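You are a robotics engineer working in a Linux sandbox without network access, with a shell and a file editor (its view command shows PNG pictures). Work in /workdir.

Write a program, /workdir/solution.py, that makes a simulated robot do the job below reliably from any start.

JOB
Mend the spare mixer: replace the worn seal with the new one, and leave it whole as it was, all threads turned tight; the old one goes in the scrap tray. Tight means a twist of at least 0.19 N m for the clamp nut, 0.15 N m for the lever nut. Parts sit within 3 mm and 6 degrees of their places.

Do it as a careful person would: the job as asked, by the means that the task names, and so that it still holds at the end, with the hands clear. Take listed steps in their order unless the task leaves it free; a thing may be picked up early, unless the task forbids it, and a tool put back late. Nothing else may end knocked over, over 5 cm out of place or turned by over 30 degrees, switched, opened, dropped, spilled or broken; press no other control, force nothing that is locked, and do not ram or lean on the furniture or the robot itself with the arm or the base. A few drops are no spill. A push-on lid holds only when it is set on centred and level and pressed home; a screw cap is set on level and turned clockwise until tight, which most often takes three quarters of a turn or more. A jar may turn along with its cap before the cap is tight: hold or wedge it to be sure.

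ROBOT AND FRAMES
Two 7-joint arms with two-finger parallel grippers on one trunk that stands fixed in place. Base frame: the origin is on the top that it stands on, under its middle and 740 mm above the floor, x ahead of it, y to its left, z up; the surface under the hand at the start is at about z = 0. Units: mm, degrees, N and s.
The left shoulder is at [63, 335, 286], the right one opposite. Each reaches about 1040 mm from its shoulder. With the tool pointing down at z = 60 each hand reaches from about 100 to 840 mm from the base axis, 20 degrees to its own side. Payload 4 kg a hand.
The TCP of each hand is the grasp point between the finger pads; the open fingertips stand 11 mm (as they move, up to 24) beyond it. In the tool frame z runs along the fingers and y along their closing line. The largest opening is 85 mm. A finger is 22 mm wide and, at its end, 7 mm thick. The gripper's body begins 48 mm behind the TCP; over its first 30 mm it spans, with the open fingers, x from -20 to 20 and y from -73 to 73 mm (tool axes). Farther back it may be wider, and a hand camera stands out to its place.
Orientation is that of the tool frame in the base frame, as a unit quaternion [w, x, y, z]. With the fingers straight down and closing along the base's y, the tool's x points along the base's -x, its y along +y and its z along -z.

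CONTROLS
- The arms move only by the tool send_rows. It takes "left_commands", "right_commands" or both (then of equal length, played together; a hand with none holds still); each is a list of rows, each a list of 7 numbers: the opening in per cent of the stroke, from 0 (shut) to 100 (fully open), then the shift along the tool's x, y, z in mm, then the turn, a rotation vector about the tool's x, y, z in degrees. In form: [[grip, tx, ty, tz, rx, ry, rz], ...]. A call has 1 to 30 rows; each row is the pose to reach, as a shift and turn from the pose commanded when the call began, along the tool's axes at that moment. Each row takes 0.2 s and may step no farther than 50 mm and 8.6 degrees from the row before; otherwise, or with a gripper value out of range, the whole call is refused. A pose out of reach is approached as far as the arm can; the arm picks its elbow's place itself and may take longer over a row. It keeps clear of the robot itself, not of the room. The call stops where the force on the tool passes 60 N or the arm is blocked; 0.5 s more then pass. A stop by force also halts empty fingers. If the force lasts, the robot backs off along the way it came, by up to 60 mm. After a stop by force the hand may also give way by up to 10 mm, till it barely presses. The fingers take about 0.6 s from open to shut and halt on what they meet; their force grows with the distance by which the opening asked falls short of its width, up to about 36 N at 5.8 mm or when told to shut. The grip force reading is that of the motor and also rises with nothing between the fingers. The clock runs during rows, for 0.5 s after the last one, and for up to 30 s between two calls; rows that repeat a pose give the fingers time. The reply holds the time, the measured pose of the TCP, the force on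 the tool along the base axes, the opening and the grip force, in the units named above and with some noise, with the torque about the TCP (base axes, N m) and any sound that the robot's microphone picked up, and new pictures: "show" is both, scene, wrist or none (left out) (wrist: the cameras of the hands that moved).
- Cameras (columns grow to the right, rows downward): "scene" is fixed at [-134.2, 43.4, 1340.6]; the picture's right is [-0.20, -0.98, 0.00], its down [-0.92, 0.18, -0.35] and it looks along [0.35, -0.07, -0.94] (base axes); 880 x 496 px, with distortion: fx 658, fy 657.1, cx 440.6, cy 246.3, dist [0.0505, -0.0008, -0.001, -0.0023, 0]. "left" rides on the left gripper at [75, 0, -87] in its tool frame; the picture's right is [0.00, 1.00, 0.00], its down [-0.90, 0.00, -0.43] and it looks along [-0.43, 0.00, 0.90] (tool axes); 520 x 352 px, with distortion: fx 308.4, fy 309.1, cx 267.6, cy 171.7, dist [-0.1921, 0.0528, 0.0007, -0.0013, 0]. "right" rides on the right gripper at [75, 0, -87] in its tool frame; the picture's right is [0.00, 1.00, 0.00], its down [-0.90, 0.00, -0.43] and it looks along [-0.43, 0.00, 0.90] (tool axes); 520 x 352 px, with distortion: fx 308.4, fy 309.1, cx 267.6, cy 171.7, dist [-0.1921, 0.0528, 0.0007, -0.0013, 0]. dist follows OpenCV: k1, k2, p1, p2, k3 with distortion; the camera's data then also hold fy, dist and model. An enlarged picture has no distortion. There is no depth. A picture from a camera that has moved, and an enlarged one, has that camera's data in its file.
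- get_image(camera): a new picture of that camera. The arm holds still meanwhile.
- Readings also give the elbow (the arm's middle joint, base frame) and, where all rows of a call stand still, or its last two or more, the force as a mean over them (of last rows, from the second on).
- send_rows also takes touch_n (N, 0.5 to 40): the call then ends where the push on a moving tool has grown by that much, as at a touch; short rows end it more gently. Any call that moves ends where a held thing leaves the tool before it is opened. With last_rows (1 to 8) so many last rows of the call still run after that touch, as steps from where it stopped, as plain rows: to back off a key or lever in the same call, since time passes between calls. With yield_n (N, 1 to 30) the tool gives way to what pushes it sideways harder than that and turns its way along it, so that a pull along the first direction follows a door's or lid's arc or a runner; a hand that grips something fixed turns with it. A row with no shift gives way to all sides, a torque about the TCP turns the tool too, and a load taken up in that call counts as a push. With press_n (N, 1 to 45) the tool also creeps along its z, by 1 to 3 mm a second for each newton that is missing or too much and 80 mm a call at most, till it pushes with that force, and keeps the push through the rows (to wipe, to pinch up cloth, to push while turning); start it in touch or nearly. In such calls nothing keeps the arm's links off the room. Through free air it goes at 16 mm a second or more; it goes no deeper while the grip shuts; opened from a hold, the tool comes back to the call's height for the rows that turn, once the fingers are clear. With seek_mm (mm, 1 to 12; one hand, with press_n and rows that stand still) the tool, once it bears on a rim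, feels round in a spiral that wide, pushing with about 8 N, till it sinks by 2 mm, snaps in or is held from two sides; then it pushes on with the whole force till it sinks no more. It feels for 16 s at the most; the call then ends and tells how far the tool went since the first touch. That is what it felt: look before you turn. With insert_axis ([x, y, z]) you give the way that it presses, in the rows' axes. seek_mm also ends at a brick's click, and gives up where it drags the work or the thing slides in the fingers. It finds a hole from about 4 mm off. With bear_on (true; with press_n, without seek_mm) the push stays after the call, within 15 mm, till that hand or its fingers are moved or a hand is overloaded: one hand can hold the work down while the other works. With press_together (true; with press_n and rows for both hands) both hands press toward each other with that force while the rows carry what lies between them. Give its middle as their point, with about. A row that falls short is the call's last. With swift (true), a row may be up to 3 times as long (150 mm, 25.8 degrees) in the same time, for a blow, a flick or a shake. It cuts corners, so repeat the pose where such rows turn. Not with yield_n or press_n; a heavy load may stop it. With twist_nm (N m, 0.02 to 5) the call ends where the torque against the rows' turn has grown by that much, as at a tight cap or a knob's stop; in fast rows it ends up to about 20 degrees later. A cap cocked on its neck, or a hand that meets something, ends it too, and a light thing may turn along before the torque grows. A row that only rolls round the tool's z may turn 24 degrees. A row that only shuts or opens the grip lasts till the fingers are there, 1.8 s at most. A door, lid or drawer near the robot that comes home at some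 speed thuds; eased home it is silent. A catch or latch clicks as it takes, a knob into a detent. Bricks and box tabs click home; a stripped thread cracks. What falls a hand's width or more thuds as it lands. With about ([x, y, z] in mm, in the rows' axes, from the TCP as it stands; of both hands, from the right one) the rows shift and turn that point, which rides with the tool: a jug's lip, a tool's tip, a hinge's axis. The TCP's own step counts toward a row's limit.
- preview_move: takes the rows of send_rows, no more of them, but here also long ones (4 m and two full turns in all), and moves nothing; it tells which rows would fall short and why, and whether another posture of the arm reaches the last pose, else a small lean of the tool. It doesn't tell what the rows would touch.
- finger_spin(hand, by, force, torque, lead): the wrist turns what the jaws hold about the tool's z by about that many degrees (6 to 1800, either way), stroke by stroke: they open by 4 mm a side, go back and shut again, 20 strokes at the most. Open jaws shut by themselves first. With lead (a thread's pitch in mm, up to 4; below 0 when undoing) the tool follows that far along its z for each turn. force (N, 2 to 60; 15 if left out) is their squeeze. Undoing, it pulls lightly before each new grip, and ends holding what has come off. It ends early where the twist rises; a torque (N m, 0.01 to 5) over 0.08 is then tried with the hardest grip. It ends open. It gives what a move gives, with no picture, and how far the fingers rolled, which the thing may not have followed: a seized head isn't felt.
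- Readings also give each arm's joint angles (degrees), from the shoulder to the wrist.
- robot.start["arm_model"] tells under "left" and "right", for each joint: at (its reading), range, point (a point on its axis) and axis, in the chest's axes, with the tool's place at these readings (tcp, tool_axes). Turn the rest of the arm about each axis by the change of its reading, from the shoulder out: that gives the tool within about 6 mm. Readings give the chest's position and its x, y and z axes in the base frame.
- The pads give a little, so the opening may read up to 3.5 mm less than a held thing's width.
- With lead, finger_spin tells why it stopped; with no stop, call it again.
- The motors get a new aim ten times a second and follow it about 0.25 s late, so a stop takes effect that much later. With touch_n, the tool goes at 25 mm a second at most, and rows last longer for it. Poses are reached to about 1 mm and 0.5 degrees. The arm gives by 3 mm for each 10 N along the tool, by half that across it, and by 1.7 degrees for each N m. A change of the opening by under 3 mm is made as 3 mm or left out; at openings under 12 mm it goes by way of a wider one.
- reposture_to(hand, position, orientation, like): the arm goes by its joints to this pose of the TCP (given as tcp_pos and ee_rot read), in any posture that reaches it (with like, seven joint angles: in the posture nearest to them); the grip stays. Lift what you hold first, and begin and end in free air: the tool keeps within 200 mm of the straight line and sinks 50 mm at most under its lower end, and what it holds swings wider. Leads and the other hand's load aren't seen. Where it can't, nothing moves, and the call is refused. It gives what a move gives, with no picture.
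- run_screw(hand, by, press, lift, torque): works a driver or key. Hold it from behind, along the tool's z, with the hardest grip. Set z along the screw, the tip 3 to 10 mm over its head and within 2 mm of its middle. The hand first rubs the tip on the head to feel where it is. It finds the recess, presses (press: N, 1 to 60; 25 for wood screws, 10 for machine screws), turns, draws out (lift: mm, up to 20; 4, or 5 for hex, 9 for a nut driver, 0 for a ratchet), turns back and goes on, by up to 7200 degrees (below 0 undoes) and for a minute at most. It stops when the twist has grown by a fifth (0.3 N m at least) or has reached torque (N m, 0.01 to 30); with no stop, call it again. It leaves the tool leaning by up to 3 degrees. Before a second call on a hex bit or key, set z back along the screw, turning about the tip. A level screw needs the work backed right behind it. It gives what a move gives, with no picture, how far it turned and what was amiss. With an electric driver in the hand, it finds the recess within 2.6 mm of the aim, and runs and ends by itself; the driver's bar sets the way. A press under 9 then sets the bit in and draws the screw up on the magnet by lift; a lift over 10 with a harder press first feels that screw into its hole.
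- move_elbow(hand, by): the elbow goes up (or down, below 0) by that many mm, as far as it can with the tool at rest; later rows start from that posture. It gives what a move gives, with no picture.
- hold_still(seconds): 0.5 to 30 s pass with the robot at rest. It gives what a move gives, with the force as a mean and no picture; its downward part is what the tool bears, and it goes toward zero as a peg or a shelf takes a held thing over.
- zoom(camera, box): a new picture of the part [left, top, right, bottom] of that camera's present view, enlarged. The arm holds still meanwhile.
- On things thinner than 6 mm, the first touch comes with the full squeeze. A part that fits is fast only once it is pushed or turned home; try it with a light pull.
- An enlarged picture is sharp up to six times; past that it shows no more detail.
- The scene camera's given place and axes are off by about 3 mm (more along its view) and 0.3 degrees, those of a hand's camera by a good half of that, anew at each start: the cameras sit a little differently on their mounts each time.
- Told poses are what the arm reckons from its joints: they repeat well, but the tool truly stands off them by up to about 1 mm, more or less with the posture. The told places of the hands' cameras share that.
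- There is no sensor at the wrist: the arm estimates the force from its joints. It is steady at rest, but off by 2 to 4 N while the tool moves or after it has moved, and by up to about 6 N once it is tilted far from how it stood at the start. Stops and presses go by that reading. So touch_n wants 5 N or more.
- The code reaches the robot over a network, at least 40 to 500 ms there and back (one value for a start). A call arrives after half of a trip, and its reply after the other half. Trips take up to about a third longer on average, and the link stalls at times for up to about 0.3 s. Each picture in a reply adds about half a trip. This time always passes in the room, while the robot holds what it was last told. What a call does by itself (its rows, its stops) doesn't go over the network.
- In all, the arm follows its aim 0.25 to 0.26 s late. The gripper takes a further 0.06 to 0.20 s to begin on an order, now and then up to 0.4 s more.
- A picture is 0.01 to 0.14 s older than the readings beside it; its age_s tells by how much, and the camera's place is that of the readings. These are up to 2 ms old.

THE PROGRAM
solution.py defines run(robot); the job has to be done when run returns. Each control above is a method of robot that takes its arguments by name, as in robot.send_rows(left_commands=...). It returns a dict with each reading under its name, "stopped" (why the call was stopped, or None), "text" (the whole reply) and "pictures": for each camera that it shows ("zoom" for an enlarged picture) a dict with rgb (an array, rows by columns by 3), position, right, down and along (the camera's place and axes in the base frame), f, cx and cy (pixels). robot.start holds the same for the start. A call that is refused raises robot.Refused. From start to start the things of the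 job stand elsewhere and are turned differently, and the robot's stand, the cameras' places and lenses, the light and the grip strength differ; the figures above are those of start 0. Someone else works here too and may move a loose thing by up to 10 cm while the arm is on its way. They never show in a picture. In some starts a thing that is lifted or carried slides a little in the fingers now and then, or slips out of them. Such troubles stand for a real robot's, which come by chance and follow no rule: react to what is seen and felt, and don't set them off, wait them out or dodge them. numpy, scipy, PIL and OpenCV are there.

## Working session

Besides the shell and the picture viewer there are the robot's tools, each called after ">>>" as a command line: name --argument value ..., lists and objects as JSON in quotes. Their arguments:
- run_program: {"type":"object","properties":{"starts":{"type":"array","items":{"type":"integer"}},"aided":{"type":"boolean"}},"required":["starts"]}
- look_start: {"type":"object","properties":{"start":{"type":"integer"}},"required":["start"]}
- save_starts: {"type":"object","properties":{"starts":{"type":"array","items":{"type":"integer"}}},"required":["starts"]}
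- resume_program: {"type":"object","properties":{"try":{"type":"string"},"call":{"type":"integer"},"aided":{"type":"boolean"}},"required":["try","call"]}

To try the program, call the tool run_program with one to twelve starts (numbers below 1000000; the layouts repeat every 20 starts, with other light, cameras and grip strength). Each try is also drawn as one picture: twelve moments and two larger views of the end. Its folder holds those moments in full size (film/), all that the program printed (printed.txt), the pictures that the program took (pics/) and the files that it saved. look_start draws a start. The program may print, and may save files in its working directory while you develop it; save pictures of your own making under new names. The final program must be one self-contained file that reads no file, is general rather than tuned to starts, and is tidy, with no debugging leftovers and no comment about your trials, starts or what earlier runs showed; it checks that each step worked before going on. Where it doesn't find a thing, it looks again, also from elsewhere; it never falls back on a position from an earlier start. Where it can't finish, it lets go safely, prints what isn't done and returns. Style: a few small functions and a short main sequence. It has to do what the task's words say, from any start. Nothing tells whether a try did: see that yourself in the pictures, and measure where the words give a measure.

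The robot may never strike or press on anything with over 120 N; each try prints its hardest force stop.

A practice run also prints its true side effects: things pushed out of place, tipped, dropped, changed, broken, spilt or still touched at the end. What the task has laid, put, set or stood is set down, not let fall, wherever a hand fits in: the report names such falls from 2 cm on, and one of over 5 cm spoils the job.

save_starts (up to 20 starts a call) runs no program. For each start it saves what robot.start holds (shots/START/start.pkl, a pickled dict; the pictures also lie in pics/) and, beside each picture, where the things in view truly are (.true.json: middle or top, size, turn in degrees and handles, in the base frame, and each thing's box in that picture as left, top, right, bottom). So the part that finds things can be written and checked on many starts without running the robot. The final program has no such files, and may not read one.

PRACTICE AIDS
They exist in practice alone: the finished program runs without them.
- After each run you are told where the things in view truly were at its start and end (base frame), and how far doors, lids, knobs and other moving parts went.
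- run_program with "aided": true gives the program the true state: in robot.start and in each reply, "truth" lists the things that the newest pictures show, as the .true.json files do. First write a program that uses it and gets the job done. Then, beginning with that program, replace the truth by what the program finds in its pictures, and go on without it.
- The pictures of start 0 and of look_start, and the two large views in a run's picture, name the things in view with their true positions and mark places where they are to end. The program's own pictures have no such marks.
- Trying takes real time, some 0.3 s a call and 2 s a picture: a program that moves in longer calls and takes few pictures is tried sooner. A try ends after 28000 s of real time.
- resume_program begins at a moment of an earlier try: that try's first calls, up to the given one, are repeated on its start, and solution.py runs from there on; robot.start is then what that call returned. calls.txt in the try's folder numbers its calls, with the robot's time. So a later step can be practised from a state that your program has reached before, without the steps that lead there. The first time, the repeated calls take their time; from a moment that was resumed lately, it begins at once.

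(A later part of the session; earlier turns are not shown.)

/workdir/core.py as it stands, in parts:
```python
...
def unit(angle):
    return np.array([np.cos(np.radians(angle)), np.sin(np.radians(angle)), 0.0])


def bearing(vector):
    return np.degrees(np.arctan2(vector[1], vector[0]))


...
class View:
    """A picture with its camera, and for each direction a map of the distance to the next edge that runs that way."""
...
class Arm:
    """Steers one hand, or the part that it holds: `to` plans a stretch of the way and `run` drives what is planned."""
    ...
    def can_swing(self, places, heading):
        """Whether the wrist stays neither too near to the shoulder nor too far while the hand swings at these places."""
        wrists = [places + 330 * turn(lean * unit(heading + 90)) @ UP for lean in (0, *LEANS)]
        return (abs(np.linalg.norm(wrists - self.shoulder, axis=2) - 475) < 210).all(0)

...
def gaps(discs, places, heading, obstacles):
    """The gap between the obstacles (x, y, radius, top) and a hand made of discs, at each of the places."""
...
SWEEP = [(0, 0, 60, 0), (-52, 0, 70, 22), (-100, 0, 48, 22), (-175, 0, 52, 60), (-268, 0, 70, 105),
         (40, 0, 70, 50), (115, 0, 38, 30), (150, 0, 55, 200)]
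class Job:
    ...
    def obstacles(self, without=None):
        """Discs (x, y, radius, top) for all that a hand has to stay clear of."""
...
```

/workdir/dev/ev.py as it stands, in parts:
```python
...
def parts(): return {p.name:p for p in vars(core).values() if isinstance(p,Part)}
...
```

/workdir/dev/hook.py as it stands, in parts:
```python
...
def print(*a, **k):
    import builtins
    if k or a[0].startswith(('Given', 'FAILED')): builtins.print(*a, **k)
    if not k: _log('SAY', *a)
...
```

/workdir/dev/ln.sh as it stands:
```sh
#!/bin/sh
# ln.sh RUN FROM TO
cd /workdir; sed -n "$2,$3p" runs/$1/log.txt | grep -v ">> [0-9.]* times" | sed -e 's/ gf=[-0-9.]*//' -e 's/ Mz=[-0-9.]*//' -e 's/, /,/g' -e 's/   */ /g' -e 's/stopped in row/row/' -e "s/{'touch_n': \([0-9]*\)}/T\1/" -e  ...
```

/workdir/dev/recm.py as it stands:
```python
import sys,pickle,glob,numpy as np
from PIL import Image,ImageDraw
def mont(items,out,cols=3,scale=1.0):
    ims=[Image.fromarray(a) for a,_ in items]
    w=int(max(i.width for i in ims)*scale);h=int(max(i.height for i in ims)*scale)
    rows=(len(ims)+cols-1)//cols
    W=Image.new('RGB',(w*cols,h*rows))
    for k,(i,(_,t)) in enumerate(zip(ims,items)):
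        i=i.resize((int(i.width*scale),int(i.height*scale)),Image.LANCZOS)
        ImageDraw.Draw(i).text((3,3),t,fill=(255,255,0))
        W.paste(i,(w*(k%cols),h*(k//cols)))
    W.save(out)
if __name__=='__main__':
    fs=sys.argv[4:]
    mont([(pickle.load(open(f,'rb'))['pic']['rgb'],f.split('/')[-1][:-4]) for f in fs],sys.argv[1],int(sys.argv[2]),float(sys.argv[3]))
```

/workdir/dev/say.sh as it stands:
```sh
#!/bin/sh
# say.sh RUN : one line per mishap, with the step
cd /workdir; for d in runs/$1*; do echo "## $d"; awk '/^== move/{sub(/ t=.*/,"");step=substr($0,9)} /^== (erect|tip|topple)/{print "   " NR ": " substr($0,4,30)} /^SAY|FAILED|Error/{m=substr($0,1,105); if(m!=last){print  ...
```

>>> run_program --starts '[220,221,222,223,224,225,226,227,228,229]' --aided true

```text
start 220: the program ran to its end; ended at 570 s after 253 calls; force stops 0; side effects: none; picture: runs/028_start220/film.png
truly, at the start (base frame, mm): new seal middle [215.0, 46.0, 22.0], turned -119.0 degrees; mixer lever middle [246.0, -120.0, 162.0], turned -90.0 degrees; chrome cover middle [279.0, -120.0, 111.0], turned -90.0 degrees; lever nut middle [279.0, -120.0, 174.0], turned -90.0 degrees; scrap tray top [349.0, 111.0, 4.0], turned -105.0 degrees; spare mixer leaflet middle [538.0, -109.0, 133.0], turned -91.0 degrees; scrap tray middle [349.0, 111.0, 13.0], turned -105.0 degrees; glass lid middle [309.0, -290.0, 7.0], turned -90.0 degrees; yellow plum jar middle [289.0, -380.0, 35.0], turned -90.0 degrees; glass lid middle [219.0, -295.0, 7.0], turned -90.0 degrees; cherry jar middle [199.0, -385.0, 35.0], turned -90.0 degrees
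truly, at the end (base frame, mm): new seal middle [215.0, 46.0, 22.0], turned -119.0 degrees; mixer cartridge middle [361.0, -42.0, 42.0], turned -116.0 degrees; thrust ring middle [492.0, 390.0, 4.0], turned -13.0 degrees; mixer lever middle [226.0, -40.0, 15.0], turned 137.0 degrees; clamp nut middle [432.0, 320.0, 32.0], turned 90.0 degrees; chrome cover middle [452.0, 198.0, 35.0], turned -42.0 degrees; lever nut middle [331.0, 0.0, 8.0], turned 10.0 degrees; worn seal middle [351.0, 110.0, 8.0], turned -40.0 degrees; scrap tray top [350.0, 111.0, 4.0], turned -105.0 degrees; scrap tray middle [350.0, 111.0, 13.0], turned -105.0 degrees; spare mixer leaflet middle [538.0, -109.0, 133.0], turned -91.0 degrees; seal stand middle [215.0, 46.0, 9.0], turned 61.0 degrees; preserving rack middle [289.0, -640.0, 15.0], turned -90.0 degrees; yellow plum jar middle [284.0, -470.0, 35.0], turned -90.0 degrees; preserving leaflet middle [546.0, -640.0, 133.0], turned -90.0 degrees; cherry jar middle [194.0, -475.0, 35.0], turned -90.0 degrees

start 221: the program ran to its end; ended at 922 s after 381 calls; force stops 0; side effects: none; picture: runs/028_start221/film.png
truly, at the start (base frame, mm): new seal middle [146.0, 138.0, 22.0], turned -58.0 degrees; mixer lever middle [246.0, -20.0, 162.0], turned -90.0 degrees; chrome cover middle [279.0, -20.0, 111.0], turned -90.0 degrees; lever nut middle [279.0, -20.0, 174.0], turned -90.0 degrees; scrap tray top [363.0, 148.0, 4.0], turned -79.0 degrees; spare mixer leaflet middle [550.0, -24.0, 133.0], turned -90.0 degrees; scrap tray middle [363.0, 148.0, 13.0], turned -79.0 degrees; glass lid middle [309.0, -190.0, 7.0], turned -90.0 degrees; yellow plum jar middle [289.0, -280.0, 35.0], turned -90.0 degrees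; glass lid middle [219.0, -195.0, 7.0], turned -90.0 degrees; glass lid middle [379.0, -280.0, 7.0], turned -90.0 degrees; cherry jar middle [199.0, -285.0, 35.0], turned -90.0 degrees; yellow plum jar middle [284.0, -370.0, 35.0], turned -90.0 degrees
truly, at the end (base frame, mm): new seal middle [146.0, 138.0, 22.0], turned -58.0 degrees; mixer cartridge middle [388.0, 135.0, 25.0], turned -121.0 degrees; thrust ring middle [380.0, 508.0, 4.0], turned -50.0 degrees; mixer lever middle [435.0, 340.0, 15.0], turned -91.0 degrees; clamp nut middle [499.0, 410.0, 32.0], turned 40.0 degrees; chrome cover middle [420.0, 408.0, 35.0], turned -22.0 degrees; lever nut middle [418.0, 289.0, 8.0], turned 80.0 degrees; worn seal middle [370.0, 154.0, 43.0], turned 28.0 degrees; scrap tray top [366.0, 152.0, 4.0], turned -77.0 degrees; scrap tray middle [366.0, 152.0, 13.0], turned -77.0 degrees; spare mixer leaflet middle [551.0, -24.0, 133.0], turned -90.0 degrees; preserving rack middle [289.0, -540.0, 15.0], turned -90.0 degrees; seal stand middle [146.0, 138.0, 9.0], turned 122.0 degrees; preserving leaflet middle [546.0, -540.0, 133.0], turned -90.0 degrees; yellow plum jar middle [284.0, -370.0, 35.0], turned -90.0 degrees; cherry jar middle [194.0, -375.0, 35.0], turned -90.0 degrees

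start 222: the program ran to its end; ended at 2014 s after 544 calls; force stops 0; side effects: none; picture: runs/028_start222/film.png
truly, at the start (base frame, mm): new seal middle [217.0, 153.0, 22.0], turned -83.0 degrees; mixer lever middle [296.0, -20.0, 162.0], turned -90.0 degrees; chrome cover middle [329.0, -20.0, 111.0], turned -90.0 degrees; lever nut middle [329.0, -20.0, 174.0], turned -90.0 degrees; scrap tray top [393.0, 211.0, 4.0], turned -68.0 degrees; scrap tray middle [393.0, 211.0, 13.0], turned -68.0 degrees; spare mixer leaflet middle [585.0, 7.0, 133.0], turned -89.0 degrees; seal stand middle [217.0, 153.0, 9.0], turned 97.0 degrees; glass lid middle [359.0, -190.0, 7.0], turned -90.0 degrees
truly, at the end (base frame, mm): new seal middle [217.0, 153.0, 22.0], turned -83.0 degrees; mixer cartridge middle [328.0, -21.0, 135.0], turned -90.0 degrees; thrust ring middle [485.0, 189.0, 17.0], turned -1.0 degrees; mixer lever middle [429.0, 331.0, 15.0], turned -90.0 degrees; clamp nut middle [423.0, 391.0, 32.0], turned 40.0 degrees; chrome cover middle [412.0, 80.0, 35.0], turned 24.0 degrees; lever nut middle [321.0, 110.0, 8.0], turned 40.0 degrees; worn seal middle [328.0, -21.0, 90.0], turned -90.0 degrees; scrap tray top [393.0, 211.0, 4.0], turned -68.0 degrees; scrap tray middle [393.0, 211.0, 13.0], turned -68.0 degrees; preserving rack middle [339.0, -540.0, 15.0], turned -90.0 degrees; seal stand middle [217.0, 153.0, 9.0], turned 97.0 degrees; preserving leaflet middle [596.0, -540.0, 133.0], turned -90.0 degrees; cherry jar middle [244.0, -375.0, 35.0], turned -90.0 degrees; yellow plum jar middle [334.0, -370.0, 35.0], turned -90.0 degrees; spare mixer leaflet middle [585.0, 7.0, 133.0], turned -89.0 degrees
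FAILED TimeoutError: over the dev time limit

start 223: the program ran to its end; ended at 638 s after 279 calls; force stops 0; side effects: none; picture: runs/028_start223/film.png
truly, at the start (base frame, mm): new seal middle [156.0, 6.0, 22.0], turned -71.0 degrees; mixer lever middle [246.0, -120.0, 162.0], turned -90.0 degrees; chrome cover middle [279.0, -120.0, 111.0], turned -90.0 degrees; lever nut middle [279.0, -120.0, 174.0], turned -90.0 degrees; scrap tray top [345.0, 117.0, 4.0], turned -87.0 degrees; spare mixer leaflet middle [540.0, -127.0, 133.0], turned -88.0 degrees; scrap tray middle [345.0, 117.0, 13.0], turned -87.0 degrees; yellow plum jar middle [289.0, -380.0, 35.0], turned -90.0 degrees; glass lid middle [309.0, -290.0, 7.0], turned -90.0 degrees; glass lid middle [379.0, -380.0, 7.0], turned -90.0 degrees; cherry jar middle [199.0, -385.0, 35.0], turned -90.0 degrees; yellow plum jar middle [284.0, -470.0, 35.0], turned -90.0 degrees; glass lid middle [219.0, -295.0, 7.0], turned -90.0 degrees
truly, at the end (base frame, mm): new seal middle [156.0, 6.0, 22.0], turned -71.0 degrees; mixer cartridge middle [472.0, 349.0, 42.0], turned -33.0 degrees; thrust ring middle [422.0, 289.0, 4.0], turned -37.0 degrees; mixer lever middle [410.0, 211.0, 15.0], turned -111.0 degrees; clamp nut middle [498.0, 285.0, 22.0], turned 172.0 degrees; chrome cover middle [311.0, -2.0, 35.0], turned -85.0 degrees; lever nut middle [250.0, 19.0, 8.0], turned 40.0 degrees; worn seal middle [337.0, 119.0, 8.0], turned -25.0 degrees; scrap tray top [334.0, 119.0, 4.0], turned -89.0 degrees; scrap tray middle [334.0, 119.0, 13.0], turned -89.0 degrees; spare mixer leaflet middle [540.0, -127.0, 133.0], turned -88.0 degrees; preserving rack middle [289.0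, -640.0, 15.0], turned -90.0 degrees; yellow plum jar middle [284.0, -470.0, 35.0], turned -90.0 degrees; preserving leaflet middle [546.0, -640.0, 133.0], turned -90.0 degrees; seal stand middle [156.0, 6.0, 9.0], turned 109.0 degrees; cherry jar middle [194.0, -475.0, 35.0], turned -90.0 degrees

start 224: the program ran to its end; ended at 984 s after 327 calls; force stops 0; side effects: none; picture: runs/028_start224/film.png
truly, at the start (base frame, mm): new seal middle [122.0, -16.0, 22.0], turned -109.0 degrees; mixer lever middle [246.0, -120.0, 162.0], turned -90.0 degrees; chrome cover middle [279.0, -120.0, 111.0], turned -90.0 degrees; lever nut middle [279.0, -120.0, 174.0], turned -90.0 degrees; scrap tray top [348.0, 2.0, 4.0], turned -11.0 degrees; spare mixer leaflet middle [536.0, -22.0, 133.0], turned -91.0 degrees; glass lid middle [309.0, -290.0, 7.0], turned -90.0 degrees; yellow plum jar middle [289.0, -380.0, 35.0], turned -90.0 degrees; glass lid middle [219.0, -295.0, 7.0], turned -90.0 degrees; cherry jar middle [199.0, -385.0, 35.0], turned -90.0 degrees; glass lid middle [379.0, -380.0, 7.0], turned -90.0 degrees
truly, at the end (base frame, mm): new seal middle [280.0, -120.0, 90.0], turned -90.0 degrees; mixer cartridge middle [358.0, 236.0, 42.0], turned -1.0 degrees; thrust ring middle [421.0, 400.0, 4.0], turned -22.0 degrees; mixer lever middle [334.0, 138.0, 15.0], turned -151.0 degrees; clamp nut middle [491.0, 330.0, 32.0], turned 90.0 degrees; chrome cover middle [420.0, 270.0, 35.0], turned -35.0 degrees; lever nut middle [229.0, 10.0, 8.0], turned 60.0 degrees; worn seal middle [348.0, 0.0, 8.0], turned -125.0 degrees; scrap tray top [348.0, 2.0, 4.0], turned -11.0 degrees; spare mixer leaflet middle [536.0, -22.0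, 133.0], turned -91.0 degrees; scrap tray middle [348.0, 2.0, 13.0], turned -11.0 degrees; preserving rack middle [289.0, -640.0, 15.0], turned -90.0 degrees; yellow plum jar middle [284.0, -470.0, 35.0], turned -90.0 degrees; preserving leaflet middle [546.0, -640.0, 133.0], turned -90.0 degrees; cherry jar middle [194.0, -475.0, 35.0], turned -90.0 degrees; glass lid middle [374.0, -475.0, 7.0], turned -90.0 degrees
Given up: the cartridge could not be handled.

start 225: the program ran to its end; ended at 1015 s after 412 calls; force stops 0; side effects: none; picture: runs/028_start225/film.png
truly, at the start (base frame, mm): new seal middle [329.0, 37.0, 22.0], turned -53.0 degrees; mixer lever middle [346.0, -120.0, 162.0], turned -90.0 degrees; chrome cover middle [379.0, -120.0, 111.0], turned -90.0 degrees; lever nut middle [379.0, -120.0, 174.0], turned -90.0 degrees; scrap tray top [466.0, 68.0, 4.0], turned -120.0 degrees; glass lid middle [409.0, -290.0, 7.0], turned -90.0 degrees; yellow plum jar middle [389.0, -380.0, 35.0], turned -90.0 degrees; glass lid middle [319.0, -295.0, 7.0], turned -90.0 degrees; spare mixer leaflet middle [653.0, -137.0, 133.0], turned -90.0 degrees; cherry jar middle [299.0, -385.0, 35.0], turned -90.0 degrees; seal stand middle [329.0, 37.0, 9.0], turned 127.0 degrees; scrap tray middle [466.0, 68.0, 13.0], turned -120.0 degrees; glass lid middle [479.0, -380.0, 7.0], turned -90.0 degrees; yellow plum jar middle [384.0, -470.0, 35.0], turned -90.0 degrees; cherry jar middle [294.0, -475.0, 35.0], turned -90.0 degrees
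truly, at the end (base frame, mm): mixer lever middle [346.0, -118.0, 162.0], turned -92.0 degrees; chrome cover middle [379.0, -120.0, 111.0], turned -90.0 degrees; lever nut middle [379.0, -119.0, 174.0], turned 112.0 degrees; worn seal middle [467.0, 69.0, 8.0], turned -64.0 degrees; scrap tray top [466.0, 68.0, 4.0], turned -120.0 degrees; seal stand middle [330.0, 37.0, 9.0], turned 127.0 degrees; spare mixer leaflet middle [653.0, -137.0, 133.0], turned -90.0 degrees; glass lid middle [409.0, -290.0, 7.0], turned -90.0 degrees; glass lid middle [319.0, -295.0, 7.0], turned -90.0 degrees; cherry jar middle [294.0, -475.0, 35.0], turned -90.0 degrees; scrap tray middle [466.0, 68.0, 13.0], turned -120.0 degrees; preserving rack middle [389.0, -640.0, 15.0], turned -90.0 degrees; yellow plum jar middle [384.0, -470.0, 35.0], turned -90.0 degrees; yellow plum jar middle [389.0, -380.0, 35.0], turned -90.0 degrees; cherry jar middle [299.0, -385.0, 35.0], turned -90.0 degrees; glass lid middle [479.0, -380.0, 7.0], turned -90.0 degrees

start 226: the program ran to its end; ended at 924 s after 390 calls; force stops 0; side effects: none; picture: runs/028_start226/film.png
truly, at the start (base frame, mm): new seal middle [302.0, 83.0, 22.0], turned -97.0 degrees; mixer lever middle [296.0, -70.0, 162.0], turned -90.0 degrees; chrome cover middle [329.0, -70.0, 111.0], turned -90.0 degrees; lever nut middle [329.0, -70.0, 174.0], turned -90.0 degrees; scrap tray top [413.0, 168.0, 4.0], turned -94.0 degrees; glass lid middle [359.0, -240.0, 7.0], turned -90.0 degrees; spare mixer leaflet middle [597.0, -98.0, 133.0], turned -90.0 degrees; yellow plum jar middle [339.0, -330.0, 35.0], turned -90.0 degrees; glass lid middle [269.0, -245.0, 7.0], turned -90.0 degrees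; cherry jar middle [249.0, -335.0, 35.0], turned -90.0 degrees; scrap tray middle [413.0, 168.0, 13.0], turned -94.0 degrees; seal stand middle [302.0, 83.0, 9.0], turned 83.0 degrees; glass lid middle [429.0, -330.0, 7.0], turned -90.0 degrees
truly, at the end (base frame, mm): mixer cartridge middle [329.0, -69.0, 135.0], turned -91.0 degrees; mixer lever middle [296.0, -69.0, 162.0], turned -90.0 degrees; chrome cover middle [329.0, -70.0, 111.0], turned -90.0 degrees; lever nut middle [329.0, -69.0, 174.0], turned 120.0 degrees; worn seal middle [414.0, 168.0, 8.0], turned -36.0 degrees; scrap tray top [413.0, 168.0, 4.0], turned -94.0 degrees; seal stand middle [303.0, 83.0, 9.0], turned 83.0 degrees; spare mixer leaflet middle [597.0, -98.0, 133.0], turned -90.0 degrees; glass lid middle [359.0, -240.0, 7.0], turned -90.0 degrees; glass lid middle [269.0, -245.0, 7.0], turned -90.0 degrees; preserving rack middle [339.0, -590.0, 15.0], turned -90.0 degrees; yellow plum jar middle [339.0, -330.0, 35.0], turned -90.0 degrees; cherry jar middle [249.0, -335.0, 35.0], turned -90.0 degrees; cherry jar middle [244.0, -425.0, 35.0], turned -90.0 degrees; yellow plum jar middle [334.0, -420.0, 35.0], turned -90.0 degrees; scrap tray middle [413.0, 168.0, 13.0], turned -94.0 degrees

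start 227: the program ran to its end; ended at 1427 s after 547 calls; force stops 0; side effects: mixer seal worn was dropped, not set down; picture: runs/028_start227/film.png
truly, at the start (base frame, mm): new seal middle [228.0, -45.0, 22.0], turned -91.0 degrees; mixer lever middle [346.0, -120.0, 162.0], turned -90.0 degrees; chrome cover middle [379.0, -120.0, 111.0], turned -90.0 degrees; lever nut middle [379.0, -120.0, 174.0], turned -90.0 degrees; scrap tray top [440.0, 127.0, 4.0], turned -95.0 degrees; cherry jar middle [299.0, -385.0, 35.0], turned -90.0 degrees; glass lid middle [319.0, -295.0, 7.0], turned -90.0 degrees; yellow plum jar middle [389.0, -380.0, 35.0], turned -90.0 degrees
truly, at the end (base frame, mm): mixer cartridge middle [379.0, -119.0, 135.0], turned 87.0 degrees; mixer lever middle [346.0, -117.0, 162.0], turned -93.0 degrees; chrome cover middle [379.0, -120.0, 111.0], turned -90.0 degrees; lever nut middle [379.0, -119.0, 174.0], turned 88.0 degrees; worn seal middle [442.0, 128.0, 8.0], turned -20.0 degrees; scrap tray top [440.0, 128.0, 4.0], turned -95.0 degrees; glass lid middle [409.0, -290.0, 7.0], turned -90.0 degrees; seal stand middle [227.0, -46.0, 9.0], turned 89.0 degrees; spare mixer leaflet middle [649.0, -62.0, 133.0], turned -89.0 degrees; glass lid middle [319.0, -295.0, 7.0], turned -90.0 degrees; cherry jar middle [294.0, -475.0, 35.0], turned -90.0 degrees; preserving rack middle [389.0, -640.0, 15.0], turned -90.0 degrees; yellow plum jar middle [384.0, -470.0, 35.0], turned -90.0 degrees; yellow plum jar middle [389.0, -380.0, 35.0], turned -90.0 degrees; cherry jar middle [299.0, -385.0, 35.0], turned -90.0 degrees; scrap tray middle [440.0, 128.0, 13.0], turned -95.0 degrees

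start 228: the program ran to its end; ended at 1538 s after 809 calls; force stops 0; side effects: mixer seal on the floor; picture: runs/028_start228/film.png
truly, at the start (base frame, mm): new seal middle [166.0, 47.0, 22.0], turned -108.0 degrees; mixer lever middle [196.0, -120.0, 162.0], turned -90.0 degrees; chrome cover middle [229.0, -120.0, 111.0], turned -90.0 degrees; lever nut middle [229.0, -120.0, 174.0], turned -90.0 degrees; scrap tray top [297.0, 126.0, 4.0], turned -97.0 degrees; yellow plum jar middle [239.0, -380.0, 35.0], turned -90.0 degrees; glass lid middle [329.0, -380.0, 7.0], turned -90.0 degrees; glass lid middle [259.0, -290.0, 7.0], turned -90.0 degrees; spare mixer leaflet middle [493.0, -100.0, 133.0], turned -88.0 degrees; yellow plum jar middle [234.0, -470.0, 35.0], turned -90.0 degrees; glass lid middle [324.0, -475.0, 7.0], turned -90.0 degrees
truly, at the end (base frame, mm): mixer cartridge middle [421.0, 398.0, 42.0], turned -69.0 degrees; thrust ring middle [231.0, 18.0, 4.0], turned -66.0 degrees; mixer lever middle [378.0, 235.0, 15.0], turned -101.0 degrees; clamp nut middle [310.0, -32.0, 32.0], turned 0.0 degrees; chrome cover middle [432.0, 308.0, 35.0], turned -45.0 degrees; lever nut middle [271.0, 8.0, 8.0], turned 23.0 degrees; worn seal middle [301.0, 125.0, 8.0], turned 143.0 degrees; scrap tray top [297.0, 126.0, 4.0], turned -97.0 degrees; scrap tray middle [297.0, 126.0, 13.0], turned -97.0 degrees; seal stand middle [166.0, 49.0, 9.0], turned 72.0 degrees; preserving leaflet middle [496.0, -640.0, 133.0], turned -90.0 degrees; preserving rack middle [239.0, -640.0, 15.0], turned -90.0 degrees; spare mixer leaflet middle [493.0, -100.0, 133.0], turned -88.0 degrees; yellow plum jar middle [234.0, -470.0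, 35.0], turned -90.0 degrees; glass lid middle [324.0, -475.0, 7.0], turned -90.0 degrees; cherry jar middle [144.0, -475.0, 35.0], turned -90.0 degrees
Given up: the new seal could not be handled.

start 229: the program ran to its end; ended at 921 s after 430 calls; force stops 0; side effects: none; picture: runs/028_start229/film.png
truly, at the start (base frame, mm): new seal middle [306.0, 39.0, 22.0], turned -108.0 degrees; mixer lever middle [346.0, -120.0, 162.0], turned -90.0 degrees; chrome cover middle [379.0, -120.0, 111.0], turned -90.0 degrees; lever nut middle [379.0, -120.0, 174.0], turned -90.0 degrees; scrap tray top [448.0, 126.0, 4.0], turned -105.0 degrees; yellow plum jar middle [389.0, -380.0, 35.0], turned -90.0 degrees; glass lid middle [409.0, -290.0, 7.0], turned -90.0 degrees; glass lid middle [319.0, -295.0, 7.0], turned -90.0 degrees; cherry jar middle [299.0, -385.0, 35.0], turned -90.0 degrees; glass lid middle [479.0, -380.0, 7.0], turned -90.0 degrees; spare mixer leaflet middle [636.0, -147.0, 133.0], turned -88.0 degrees; yellow plum jar middle [384.0, -470.0, 35.0], turned -90.0 degrees; cherry jar middle [294.0, -475.0, 35.0], turned -90.0 degrees; scrap tray middle [448.0, 126.0, 13.0], turned -105.0 degrees; seal stand middle [306.0, 39.0, 9.0], turned 72.0 degrees; glass lid middle [474.0, -475.0, 7.0], turned -90.0 degrees
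truly, at the end (base frame, mm): mixer cartridge middle [379.0, -120.0, 135.0], turned -93.0 degrees; mixer lever middle [346.0, -118.0, 162.0], turned -93.0 degrees; chrome cover middle [379.0, -120.0, 111.0], turned -92.0 degrees; lever nut middle [379.0, -120.0, 174.0], turned 125.0 degrees; worn seal middle [449.0, 125.0, 8.0], turned -47.0 degrees; scrap tray top [449.0, 126.0, 4.0], turned -105.0 degrees; spare mixer leaflet middle [636.0, -147.0, 133.0], turned -88.0 degrees; glass lid middle [409.0, -290.0, 7.0], turned -90.0 degrees; seal stand middle [305.0, 39.0, 9.0], turned 72.0 degrees; glass lid middle [319.0, -295.0, 7.0], turned -90.0 degrees; cherry jar middle [294.0, -475.0, 35.0], turned -90.0 degrees; preserving rack middle [389.0, -640.0, 15.0], turned -90.0 degrees; yellow plum jar middle [384.0, -470.0, 35.0], turned -90.0 degrees; yellow plum jar middle [389.0, -380.0, 35.0], turned -90.0 degrees; cherry jar middle [299.0, -385.0, 35.0], turned -90.0 degrees; scrap tray middle [449.0, 126.0, 13.0], turned -105.0 degrees
```

```bash
cd /workdir && N=16 dev/say.sh 028
```

```text
## runs/028_start220
92: [lever park] it slipped out of the fingers
145: [lever park] the hand does not get near the lever
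165: [lever park] the fingers do not get down round the lever
219: [lever park] SAY LOST the lever could not be handled
## runs/028_start221
194: [cartridge park] it slipped out of the fingers
   227: erect cartridge cartridge t=42
243: [cartridge park] there is no room for the cartridge
256: [cartridge park] the cartridge was not seen in the fingers
   274: erect cartridge cartridge t=52
289: [cartridge park] there is no room for the cartridge
302: [cartridge park] the cartridge was not seen in the fingers
   316: erect cartridge cartridge t=61
330: [cartridge park] there is no room for the cartridge
333: [cartridge park] SAY LOST the cartridge could not be handled
352: [worn seal scrap] it slipped out of the fingers
372: [worn seal scrap] the fingers did not get the worn seal
422: [worn seal scrap] something is in the way of the worn seal
549: [worn seal scrap] SAY LOST the worn seal could not be handled
## runs/028_start222
171: [thrust ring park] it slipped out of the fingers
   393: erect thrust ring thrust ring 
   394: topple thrust ring t=825.8 cal
   587: erect thrust ring thrust ring 
   588: topple thrust ring t=1296.1 ca
   781: erect thrust ring thrust ring 
   782: topple thrust ring t=1739.6 ca
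895: [thrust ring park] FAILED ^^^^^^
907: [thrust ring park]     if _S['t'] > _LIMIT and not _S.get('over'): _S['over'] = True; raise TimeoutError('over the dev time 
909: [thrust ring park] TimeoutError: over the dev time limit
911: [thrust ring park] SAY FAILED TimeoutError: over the dev time limit
## runs/028_start223
150: [clamp nut park] it slipped out of the fingers
   184: erect clamp nut clamp nut t=34
199: [clamp nut park] there is no room for the clamp nut
212: [clamp nut park] the clamp nut was not seen in the fingers
   227: erect clamp nut clamp nut t=40
242: [clamp nut park] there is no room for the clamp nut
255: [clamp nut park] the clamp nut was not seen in the fingers
   270: erect clamp nut clamp nut t=47
280: [clamp nut park] the clamp nut is no longer there
283: [clamp nut park] SAY LOST the clamp nut could not be handled
327: [cartridge park] something is in the way of the cartridge
## runs/028_start224
192: [cartridge park] it slipped out of the fingers
   363: erect cartridge cartridge t=75
379: [cartridge put_on] there is no room for the cartridge
392: [cartridge put_on] the cartridge was not seen in the fingers
   407: erect cartridge cartridge t=86
420: [cartridge put_on] there is no room for the cartridge
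433: [cartridge put_on] the cartridge was not seen in the fingers
   447: erect cartridge cartridge t=94
461: [cartridge put_on] there is no room for the cartridge
464: [cartridge put_on] SAY Given up: the cartridge could not be handled.
465: [cartridge put_on] SAY Not done: put_on cartridge, put_on thrust ring, put_on clamp nut, put_on cover, put_on lever, put_on 
## runs/028_start225
90: [lever park] it slipped out of the fingers
## runs/028_start226
## runs/028_start227
195: [cartridge park] it slipped out of the fingers
   225: erect cartridge cartridge t=49
   252: erect cartridge cartridge t=54
   273: tip cartridge t=594.9 call=205
326: [worn seal scrap] it slipped out of the fingers
455: [cartridge put_on] the cartridge does not go on
664: [lever nut put_on] it slipped out of the fingers
## runs/028_start228
113: [cover park] it slipped out of the fingers
245: [worn seal scrap] it slipped out of the fingers
315: [new seal put_on] it slipped out of the fingers
541: [new seal put_on] the new seal is nowhere to be seen
1378: [new seal put_on] SAY Given up: the new seal could not be handled.
1379: [new seal put_on] SAY Not done: put_on new seal, put_on cartridge, put_on thrust ring, put_on clamp nut, put_on cover, put_
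## runs/028_start229
112: [cover park] it slipped out of the fingers
369: [clamp nut put_on] it slipped out of the fingers
```

```bash
cd /workdir && dev/ln.sh 028_start221 194 260; echo; dev/ln.sh 028_start223 184 200;  echo; dev/ln.sh 028_start224 363 380
```

```text
SAY cartridge: it slipped out of the fingers
== back_off cartridge call=150
[151] release l p=[335.3,93.7,153.5] F=[-1.1,-1.3,0.4] w=53.6 
[152] back_off l p=[335.5,93.5,161.3] F=[0.2,-1.6,0.8] w=53.6 
== recover cartridge call=152
== sight_on_mixer cartridge call=152
[153] travel l p=[279.4,-19.6,218.6] F=[0.2,0.3,-0.3] w=85.2 
[155] travel l p=[279.8,-19.2,218.7] F=[0.3,-1.5,0.1] w=85.2 
 FIND 156 sight_on_mixer cartridge [0.32,0.32,0.32] [280.4 -19.3 91.2 177.1 -0.6 -0.2] err=[-130.6 -36.3 114.7] 5.1 tilt=90.0 1.5s
 FIND 156 sight_on_mixer cartridge [0.34,0.34,0.34] [281.4 -21.8 95. -16.3 -1.2 24.6] err=[-129.6 -38.8 118.5] -8.3 tilt=90.0 19.2s
== sight_on_table cartridge call=156
[157] travel l p=[336.1,93.5,218.8] F=[0.4,-0.4,-0.8] w=85.2 
[159] travel l p=[335.7,93.3,218.9] F=[-1.0,0.0,1.1] w=85.2 
 FIND 160 sight_on_table cartridge [0.2,0.2,0.19] [349.7 102. 1.3 25.4 2.9 -1.5] err=[-61.3 85. 24.8] 33.4 tilt=90.0 2.0s
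 FIND 160 sight_on_table cartridge/1 [0.24,0.24,0.23] [346.7 105.3 3.6 108.2 -1.6 -2.3] err=[-64.3 88.3 27.1] 26.2 tilt=90.0 10.7s
 FIND 160 sight_on_table cartridge [0.19,0.19,0.19] [351.3 101.6 7.4 29.2 2.8 1.2] err=[-59.7 84.6 30.9] 37.2 tilt=90.0 11.8s
 FIND 160 sight_on_table cartridge/1 [0.24,0.22,0.2] [348.5 108.4 6.7 104. 2.2 -2.1] err=[-62.5 91.4 30.2] 22.0 tilt=90.0 17.5s
 FIND 160 sight_on_table cartridge [0.17,0.17,0.16] [345.9 83.8 76.7 -4.5 3. 0.7] err=[-65.1 66.8 100.2] 3.5 tilt=90.0 15.1s
[161] overlook l p=[335.9,92.6,300.1] F=[0.7,-1.5,0.8] w=85.2 
[162] overlook l reposture_to p=[329.9,-129.9,360.7] F=[-0.4,0.7,-0.4] w=85.2 
[163] overlook l p=[329.9,-129.8,359.5] F=[0.1,0.1,-0.1] w=85.2 
 CHANGES [(415,45),(535,400),(560,625)] true [411.0,17.0,18.0] tilt 90
== sight_on_table cartridge call=164
[165] travel l p=[414.0,45.6,217.9] F=[-1.2,-0.5,-0.7] w=85.2 
[167] travel l p=[414.6,44.8,219.7] F=[0.6,-0.7,-0.4] w=85.2 
 FIND 168 sight_on_table cartridge [0.2,0.19,0.19] [416.4 42.1 3.4 -6.8 -0.8 0.8] err=[ 5.4 25.1 26.9] 1.2 tilt=90.0 7.2s
 FIND 168 sight_on_table cartridge/1 [0.7,0.69,0.69] [414.3 35.1 3.3 -97.5 0.3 1.5] err=[ 3.3 18.1 26.8] -179.5 tilt=90.0 23.8s
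 FIND 168 sight_on_table cartridge [0.19,0.19,0.18] [415.9 43.2 8.2 -13.1 1.9 2.3] err=[ 4.9 26.2 31.7] -5.1 tilt=90.0 8.7s
 FIND 168 sight_on_table cartridge/1 [0.65,0.64,0.64] [414.5 33.7 6. -97.6 -2.3 1.4] err=[ 3.5 16.7 29.5] -179.6 tilt=90.0 16.1s
 FIND 168 sight_on_table cartridge [0.25,0.22,0.2] [408.4 5.2 40.2 -11.7 3. -1. ] err=[ -2.6 -11.8 63.7] -3.7 tilt=90.0 25.4s
== erect cartridge cartridge call=168
== pick cartridge call=168
[169] travel l p=[438.2,23.2,135.1] F=[-0.6,-2.0,0.8] w=85.2 
 FIND 170 spot cartridge/0 [0.69,0.68,0.68] [414.8 41.3 0. -8.4 0. 0. ] err=[ 3.8 24.3 23.5] -90.4 tilt=90.0 3.0s
 FIND 171 spot cartridge/0 [0.62,0.62,0.62] [414.3 41.9 0. -7.9 0. 0. ] err=[ 3.3 24.9 23.5] -89.9 tilt=90.0 1.3s
[172] travel l p=[414.0,41.5,136.7] F=[-1.6,-0.6,0.1] w=85.2 
[173] pick l p=[414.3,42.6,117.9] F=[0.7,-2.4,-1.4] w=50.4 
[174] pick l T7 p=[414.4,41.5,81.7] F=[0.9,-1.8,1.0] w=50.4 
 FIND 175 pick cartridge/0 [0.6,0.6,0.59] [413.6 40.4 0. -7.6 0. 0. ] err=[ 2.6 23.4 23.5] -89.6 tilt=90.0 2.1s
[176] reach_down l p=[413.5,40.3,81.6] F=[-0.4,-2.7,1.2] w=50.4 
[177] reach_down l p=[413.8,40.4,65.1] F=[0.2,-1.7,-0.2] w=50.4 
[178] reach_down l T7 p=[413.8,40.2,51.4] F=[0.8,-1.4,-0.6] w=50.4 
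[179] close_on l p=[413.7,40.2,51.5] F=[0.8,-1.3,-0.3] w=35.6 
== park cartridge call=179
SAY cartridge: there is no room for the cartridge
== back_off cartridge call=179
[180] back_off l p=[413.4,39.9,212.8] F=[0.9,-2.0,-2.5] w=35.6 
== park cartridge call=180
[181] travel l p=[450.3,510.5,167.1] F=[-0.9,-2.5,-0.5] w=35.6 
[182] set_down l p=[449.1,509.4,144.3] F=[-0.2,-2.3,0.4] w=35.6 
 FIND 183 measure_hold cartridge [0.12,0.11,0.09] [ 5.6 0.7 -51.6 -0.8 0.1 8.9] err=[-7.3 24.1 23.3] -0.7 tilt=90.0 0.6s
 FIND 183 measure_hold cartridge [0.18,0.17,0.14] [ 17.8 0.3 -28.7 0.7 -0.2 19.9] err=[ 3.5 29.7 46.2] 0.7 tilt=90.0 0.5s
[184] set_down l p=[449.7,509.7,143.2] F=[-1.2,-1.0,-0.2] w=35.6 
[185] set_down l T7 p=[451.0,509.7,51.6] F=[-0.1,-2.1,-0.2] w=35.6 STOP row 20 touch
[186] set_down l T7 p=[450.4,509.6,51.6] F=[-0.9,-2.1,0.3] w=35.6 STOP row 2 touch
[187] release l p=[450.5,509.6,51.5] F=[-0.5,-2.0,0.1] w=49.6 
SAY cartridge: the cartridge was not seen in the fingers
== back_off cartridge call=187
[188] back_off l p=[450.7,509.6,161.4] F=[1.3,-1.2,-1.2] w=49.6 
== recover cartridge call=188
== sight_on_mixer cartridge call=188

== erect clamp nut clamp nut call=136
== pick clamp nut call=136
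[137] travel l p=[360.4,128.0,210.5] F=[0.5,-1.3,1.1] w=85.1 
 FIND 138 spot clamp nut/0 [0.67,0.67,0.67] [335. 145.1 4. 236.2 0. 0. ] err=[-1. 1.1 10. ] 0.2 tilt=91.0 4.0s
 FIND 139 spot clamp nut/0 [0.67,0.67,0.67] [334.6 145.2 4. 235.9 0. 0. ] err=[-1.4 1.2 10. ] -0.1 tilt=91.0 1.0s
[140] travel l p=[334.0,145.6,211.5] F=[0.4,-1.0,0.2] w=85.1 
[141] pick l p=[333.8,145.5,87.6] F=[0.8,-1.1,0.5] w=78.5 
 FIND 142 pick clamp nut/0 [0.64,0.64,0.63] [335.5 145.8 4. 236. 0. 0. ] err=[-0.5 1.8 10. ] 0.0 tilt=91.0 0.5s
[143] reach_down l p=[335.5,145.8,88.1] F=[0.7,-1.3,1.0] w=78.5 
[144] reach_down l p=[335.5,145.5,78.0] F=[2.5,-2.1,0.1] w=78.5 
[145] reach_down l T7 p=[335.6,145.9,50.4] F=[0.2,-1.5,0.7] w=78.5 
[146] close_on l p=[335.5,145.9,50.5] F=[-0.6,-1.3,0.1] w=63.4 
== park clamp nut call=146
SAY clamp nut: there is no room for the clamp nut
== back_off clamp nut call=146

== erect cartridge cartridge call=259
== pick cartridge call=259
[260] travel l p=[156.0,-118.8,136.1] F=[-1.2,2.2,-2.6] w=85.1 
 FIND 261 spot cartridge/0 [0.54,0.54,0.54] [154.1 -87.6 0. -72. 0. 0. ] err=[22.1 7.4 23.5] 90.0 tilt=90.0 2.6s
 FIND 262 spot cartridge/0 [0.51,0.51,0.51] [153.7 -87.1 0. -71.6 0. 0. ] err=[21.7 7.9 23.5] 90.4 tilt=90.0 0.8s
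[263] travel l p=[153.0,-87.2,136.8] F=[0.3,0.3,-1.8] w=85.1 
[264] pick l p=[153.7,-86.7,117.9] F=[-0.2,-0.3,-0.6] w=50.4 
[265] pick l T7 p=[154.4,-87.3,81.8] F=[-2.7,0.9,-2.1] w=50.4 
 FIND 266 pick cartridge/0 [0.47,0.47,0.41] [153.8 -87.3 0. -71.6 0. 0. ] err=[21.8 7.7 23.5] 90.4 tilt=90.0 0.7s
[267] reach_down l p=[154.4,-87.4,82.2] F=[-2.6,1.0,-2.0] w=50.4 
[268] reach_down l p=[154.4,-87.0,65.5] F=[-0.9,-1.0,-2.4] w=50.4 
[269] reach_down l T7 p=[154.3,-87.5,52.1] F=[-2.2,0.5,-2.9] w=50.4 
[270] close_on l p=[154.3,-87.5,52.1] F=[-2.0,0.5,-2.6] w=35.6 
== park cartridge call=270
SAY cartridge: there is no room for the cartridge
== back_off cartridge call=270
```

```bash
cd /workdir/dev && cat st.py && cat > s4.py <<'E'
from ev import *
import zlib,sys
def mkjob(run,key):
    f=sorted(glob.glob(f'/workdir/runs/{run}*/state/*{key}.pkl'))[0];st=pickle.loads(zlib.decompress(open(f,'rb').read()))
    job=Job.__new__(Job)
    for s in('left','right'): setattr(job,s,Arm.__new__(Arm))
    def un(v):
        if isinstance(v,tuple) and len(v)==2 and isinstance(v[0],str):
            if v[0]=='PART': return parts()[v[1]]
            if v[0]=='VIEW': w=View.__new__(View);vars(w).update(v[1]);return w
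            if v[0]=='ARM': return getattr(job,v[1])
            if v[0]=='DICT': return {un(a):un(b) for a,b in v[1]}
        if isinstance(v,list): return [un(x) for x in v]
        return v
    for k,v in st['job'].items(): setattr(job,k,un(v))
    for s,d in st['arms'].items():
        for k,v in d.items(): setattr(getattr(job,s),k,v if k in('reply','picture') else un(v))
    return job
def plot(job,extra=(),f='/tmp/m.png'):
    im=np.full((900,1300,3),255,np.uint8);P=lambda x,y:(int(750-y),int(820-x))
    for p in job.bare: cv2.circle(im,P(*p[:2]),2,(180,220,180),-1)
    for x,y,r,t in job.obstacles(): cv2.circle(im,P(x,y),max(2,int(r)),(0,0,200) if r>0 else (200,0,0),1)
    for x,y,r,c in extra: cv2.circle(im,P(x,y),max(1,int(r)),c,1)
    return im
if __name__=='__main__':
    ims=[]
    for run,key in(('028_start221','recover cartridge'),('028_start223','recover clamp nut'),('028_start224','recover cartridge'),('028_start227','recover cartridge')):
        job=mkjob(run,key);arm=job.arm;ob=job.obstacles()
        ahead,aside=(job.bare[:,:2]-job.axis).T
        places=job.bare[(aside>60)&(ahead<np.where(aside>300,220,100))]
        best=[]
        for h in range(-160,161,10):
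            tw=abs(h-bearing((places-arm.shoulder).T));able=(tw<100)&arm.can_swing(places,h)
            if able.any():
                g=gaps(SWEEP,places[able],h,ob);best.append((round(g.max()),h,places[able][g.argmax()]))
        best.sort(key=lambda b:-b[0]);print(run,best[:3])
        _,h,p=best[0]
        ims.append((plot(job,[(*(p+x*unit(h))[:2],r,(0,150,0)) for x,y,r,b in SWEEP]),run))
    mont(ims,'/tmp/m.png',2,0.6)
E
python3 s4.py; diff <(grep -A2 "^SWEEP" core_027.py) <(grep -A2 "^SWEEP" ../core.py); grep -n "def park" -A22 core_027.py
```

```text
import pickle,zlib,glob,numpy as np
def state(run,i=-1):
    fs=sorted(glob.glob(f'/workdir/runs/{run}/state/*'))
    st=pickle.loads(zlib.decompress(open(fs[i],'rb').read()));j=st['job']
    j['axis']=dict(j['axes'][1]).get('left') if j['axes'][1] else None
    j['things']={k[1]:v for k,v in j['loose'][1]}
    return j
028_start221 [(-3, 80, array([320., 400.,   0.])), (-4, 90, array([320., 360.,   0.])), (-5, -70, array([330., 270.,   0.]))]
028_start223 [(-3, 40, array([480., 340.,   0.])), (-4, -80, array([480., 350.,   0.])), (-5, 50, array([350., 330.,   0.]))]
028_start224 [(-5, 60, array([340., 320.,   0.])), (-8, 50, array([350., 320.,   0.])), (-10, 70, array([330., 330.,   0.]))]
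028_start227 [(8, 40, array([ 50., 650.,   0.])), (7, 50, array([  0., 590.,   0.])), (4, 60, array([590., 300.,   0.]))]
823:    def park(self, part):
824-        """Sets the held part on bare table, in easy reach and with room to work on it."""
825-        arm, obstacles, choices = self.arm, self.obstacles(), []
826-        ahead, aside = (self.bare[:, :2] - self.axis).T
827-        outside = cdist(self.bare, [self.loose[TRAY][:3]])[:, 0] > 70
828-        places = self.bare[outside & (aside > 60) & (ahead < np.where(aside > 300, 220, 100))]
829-        reach = cdist(places[:, :2], [arm.shoulder[:2]])[:, 0]
830-        for heading in range(-160, 161, 10):
831-            twist = abs(heading - bearing((places - arm.shoulder).T))
832-            able = (twist < 100) & (arm.can_swing(places, heading) if part.pivot else abs(reach - 475) < 145)
833-            gap = gaps(SWEEP if part.pivot else hand_round(part), places[able], heading, obstacles)
834-            merit = np.minimum(gap, 18) - twist[able] / 10 - cdist(places[able, :2], [self.axis])[:, 0] / 25
835-            merit += np.minimum(reach[able], 360) / 4
836-            choices += [(value, place, heading) for value, place in zip(merit[gap > 0], places[able][gap > 0])]
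837-        if not choices:
838-            raise Trouble(f"there is no room for the {part.name}")
839-        self.set_down(part, *max(choices, key=lambda choice: choice[0])[1:])
840-
841-    def scrap(self, part):
842-        """Lays the held part in the tray and makes sure that it lies there."""
843-        tray = self.locate(TRAY)
844-        easy = self.arm.easy(tray)
845-        self.set_down(part, np.array([*tray[:2], TRAY_FLOOR]), easy + wrap(tray[3] + 90 - easy, 180))
```

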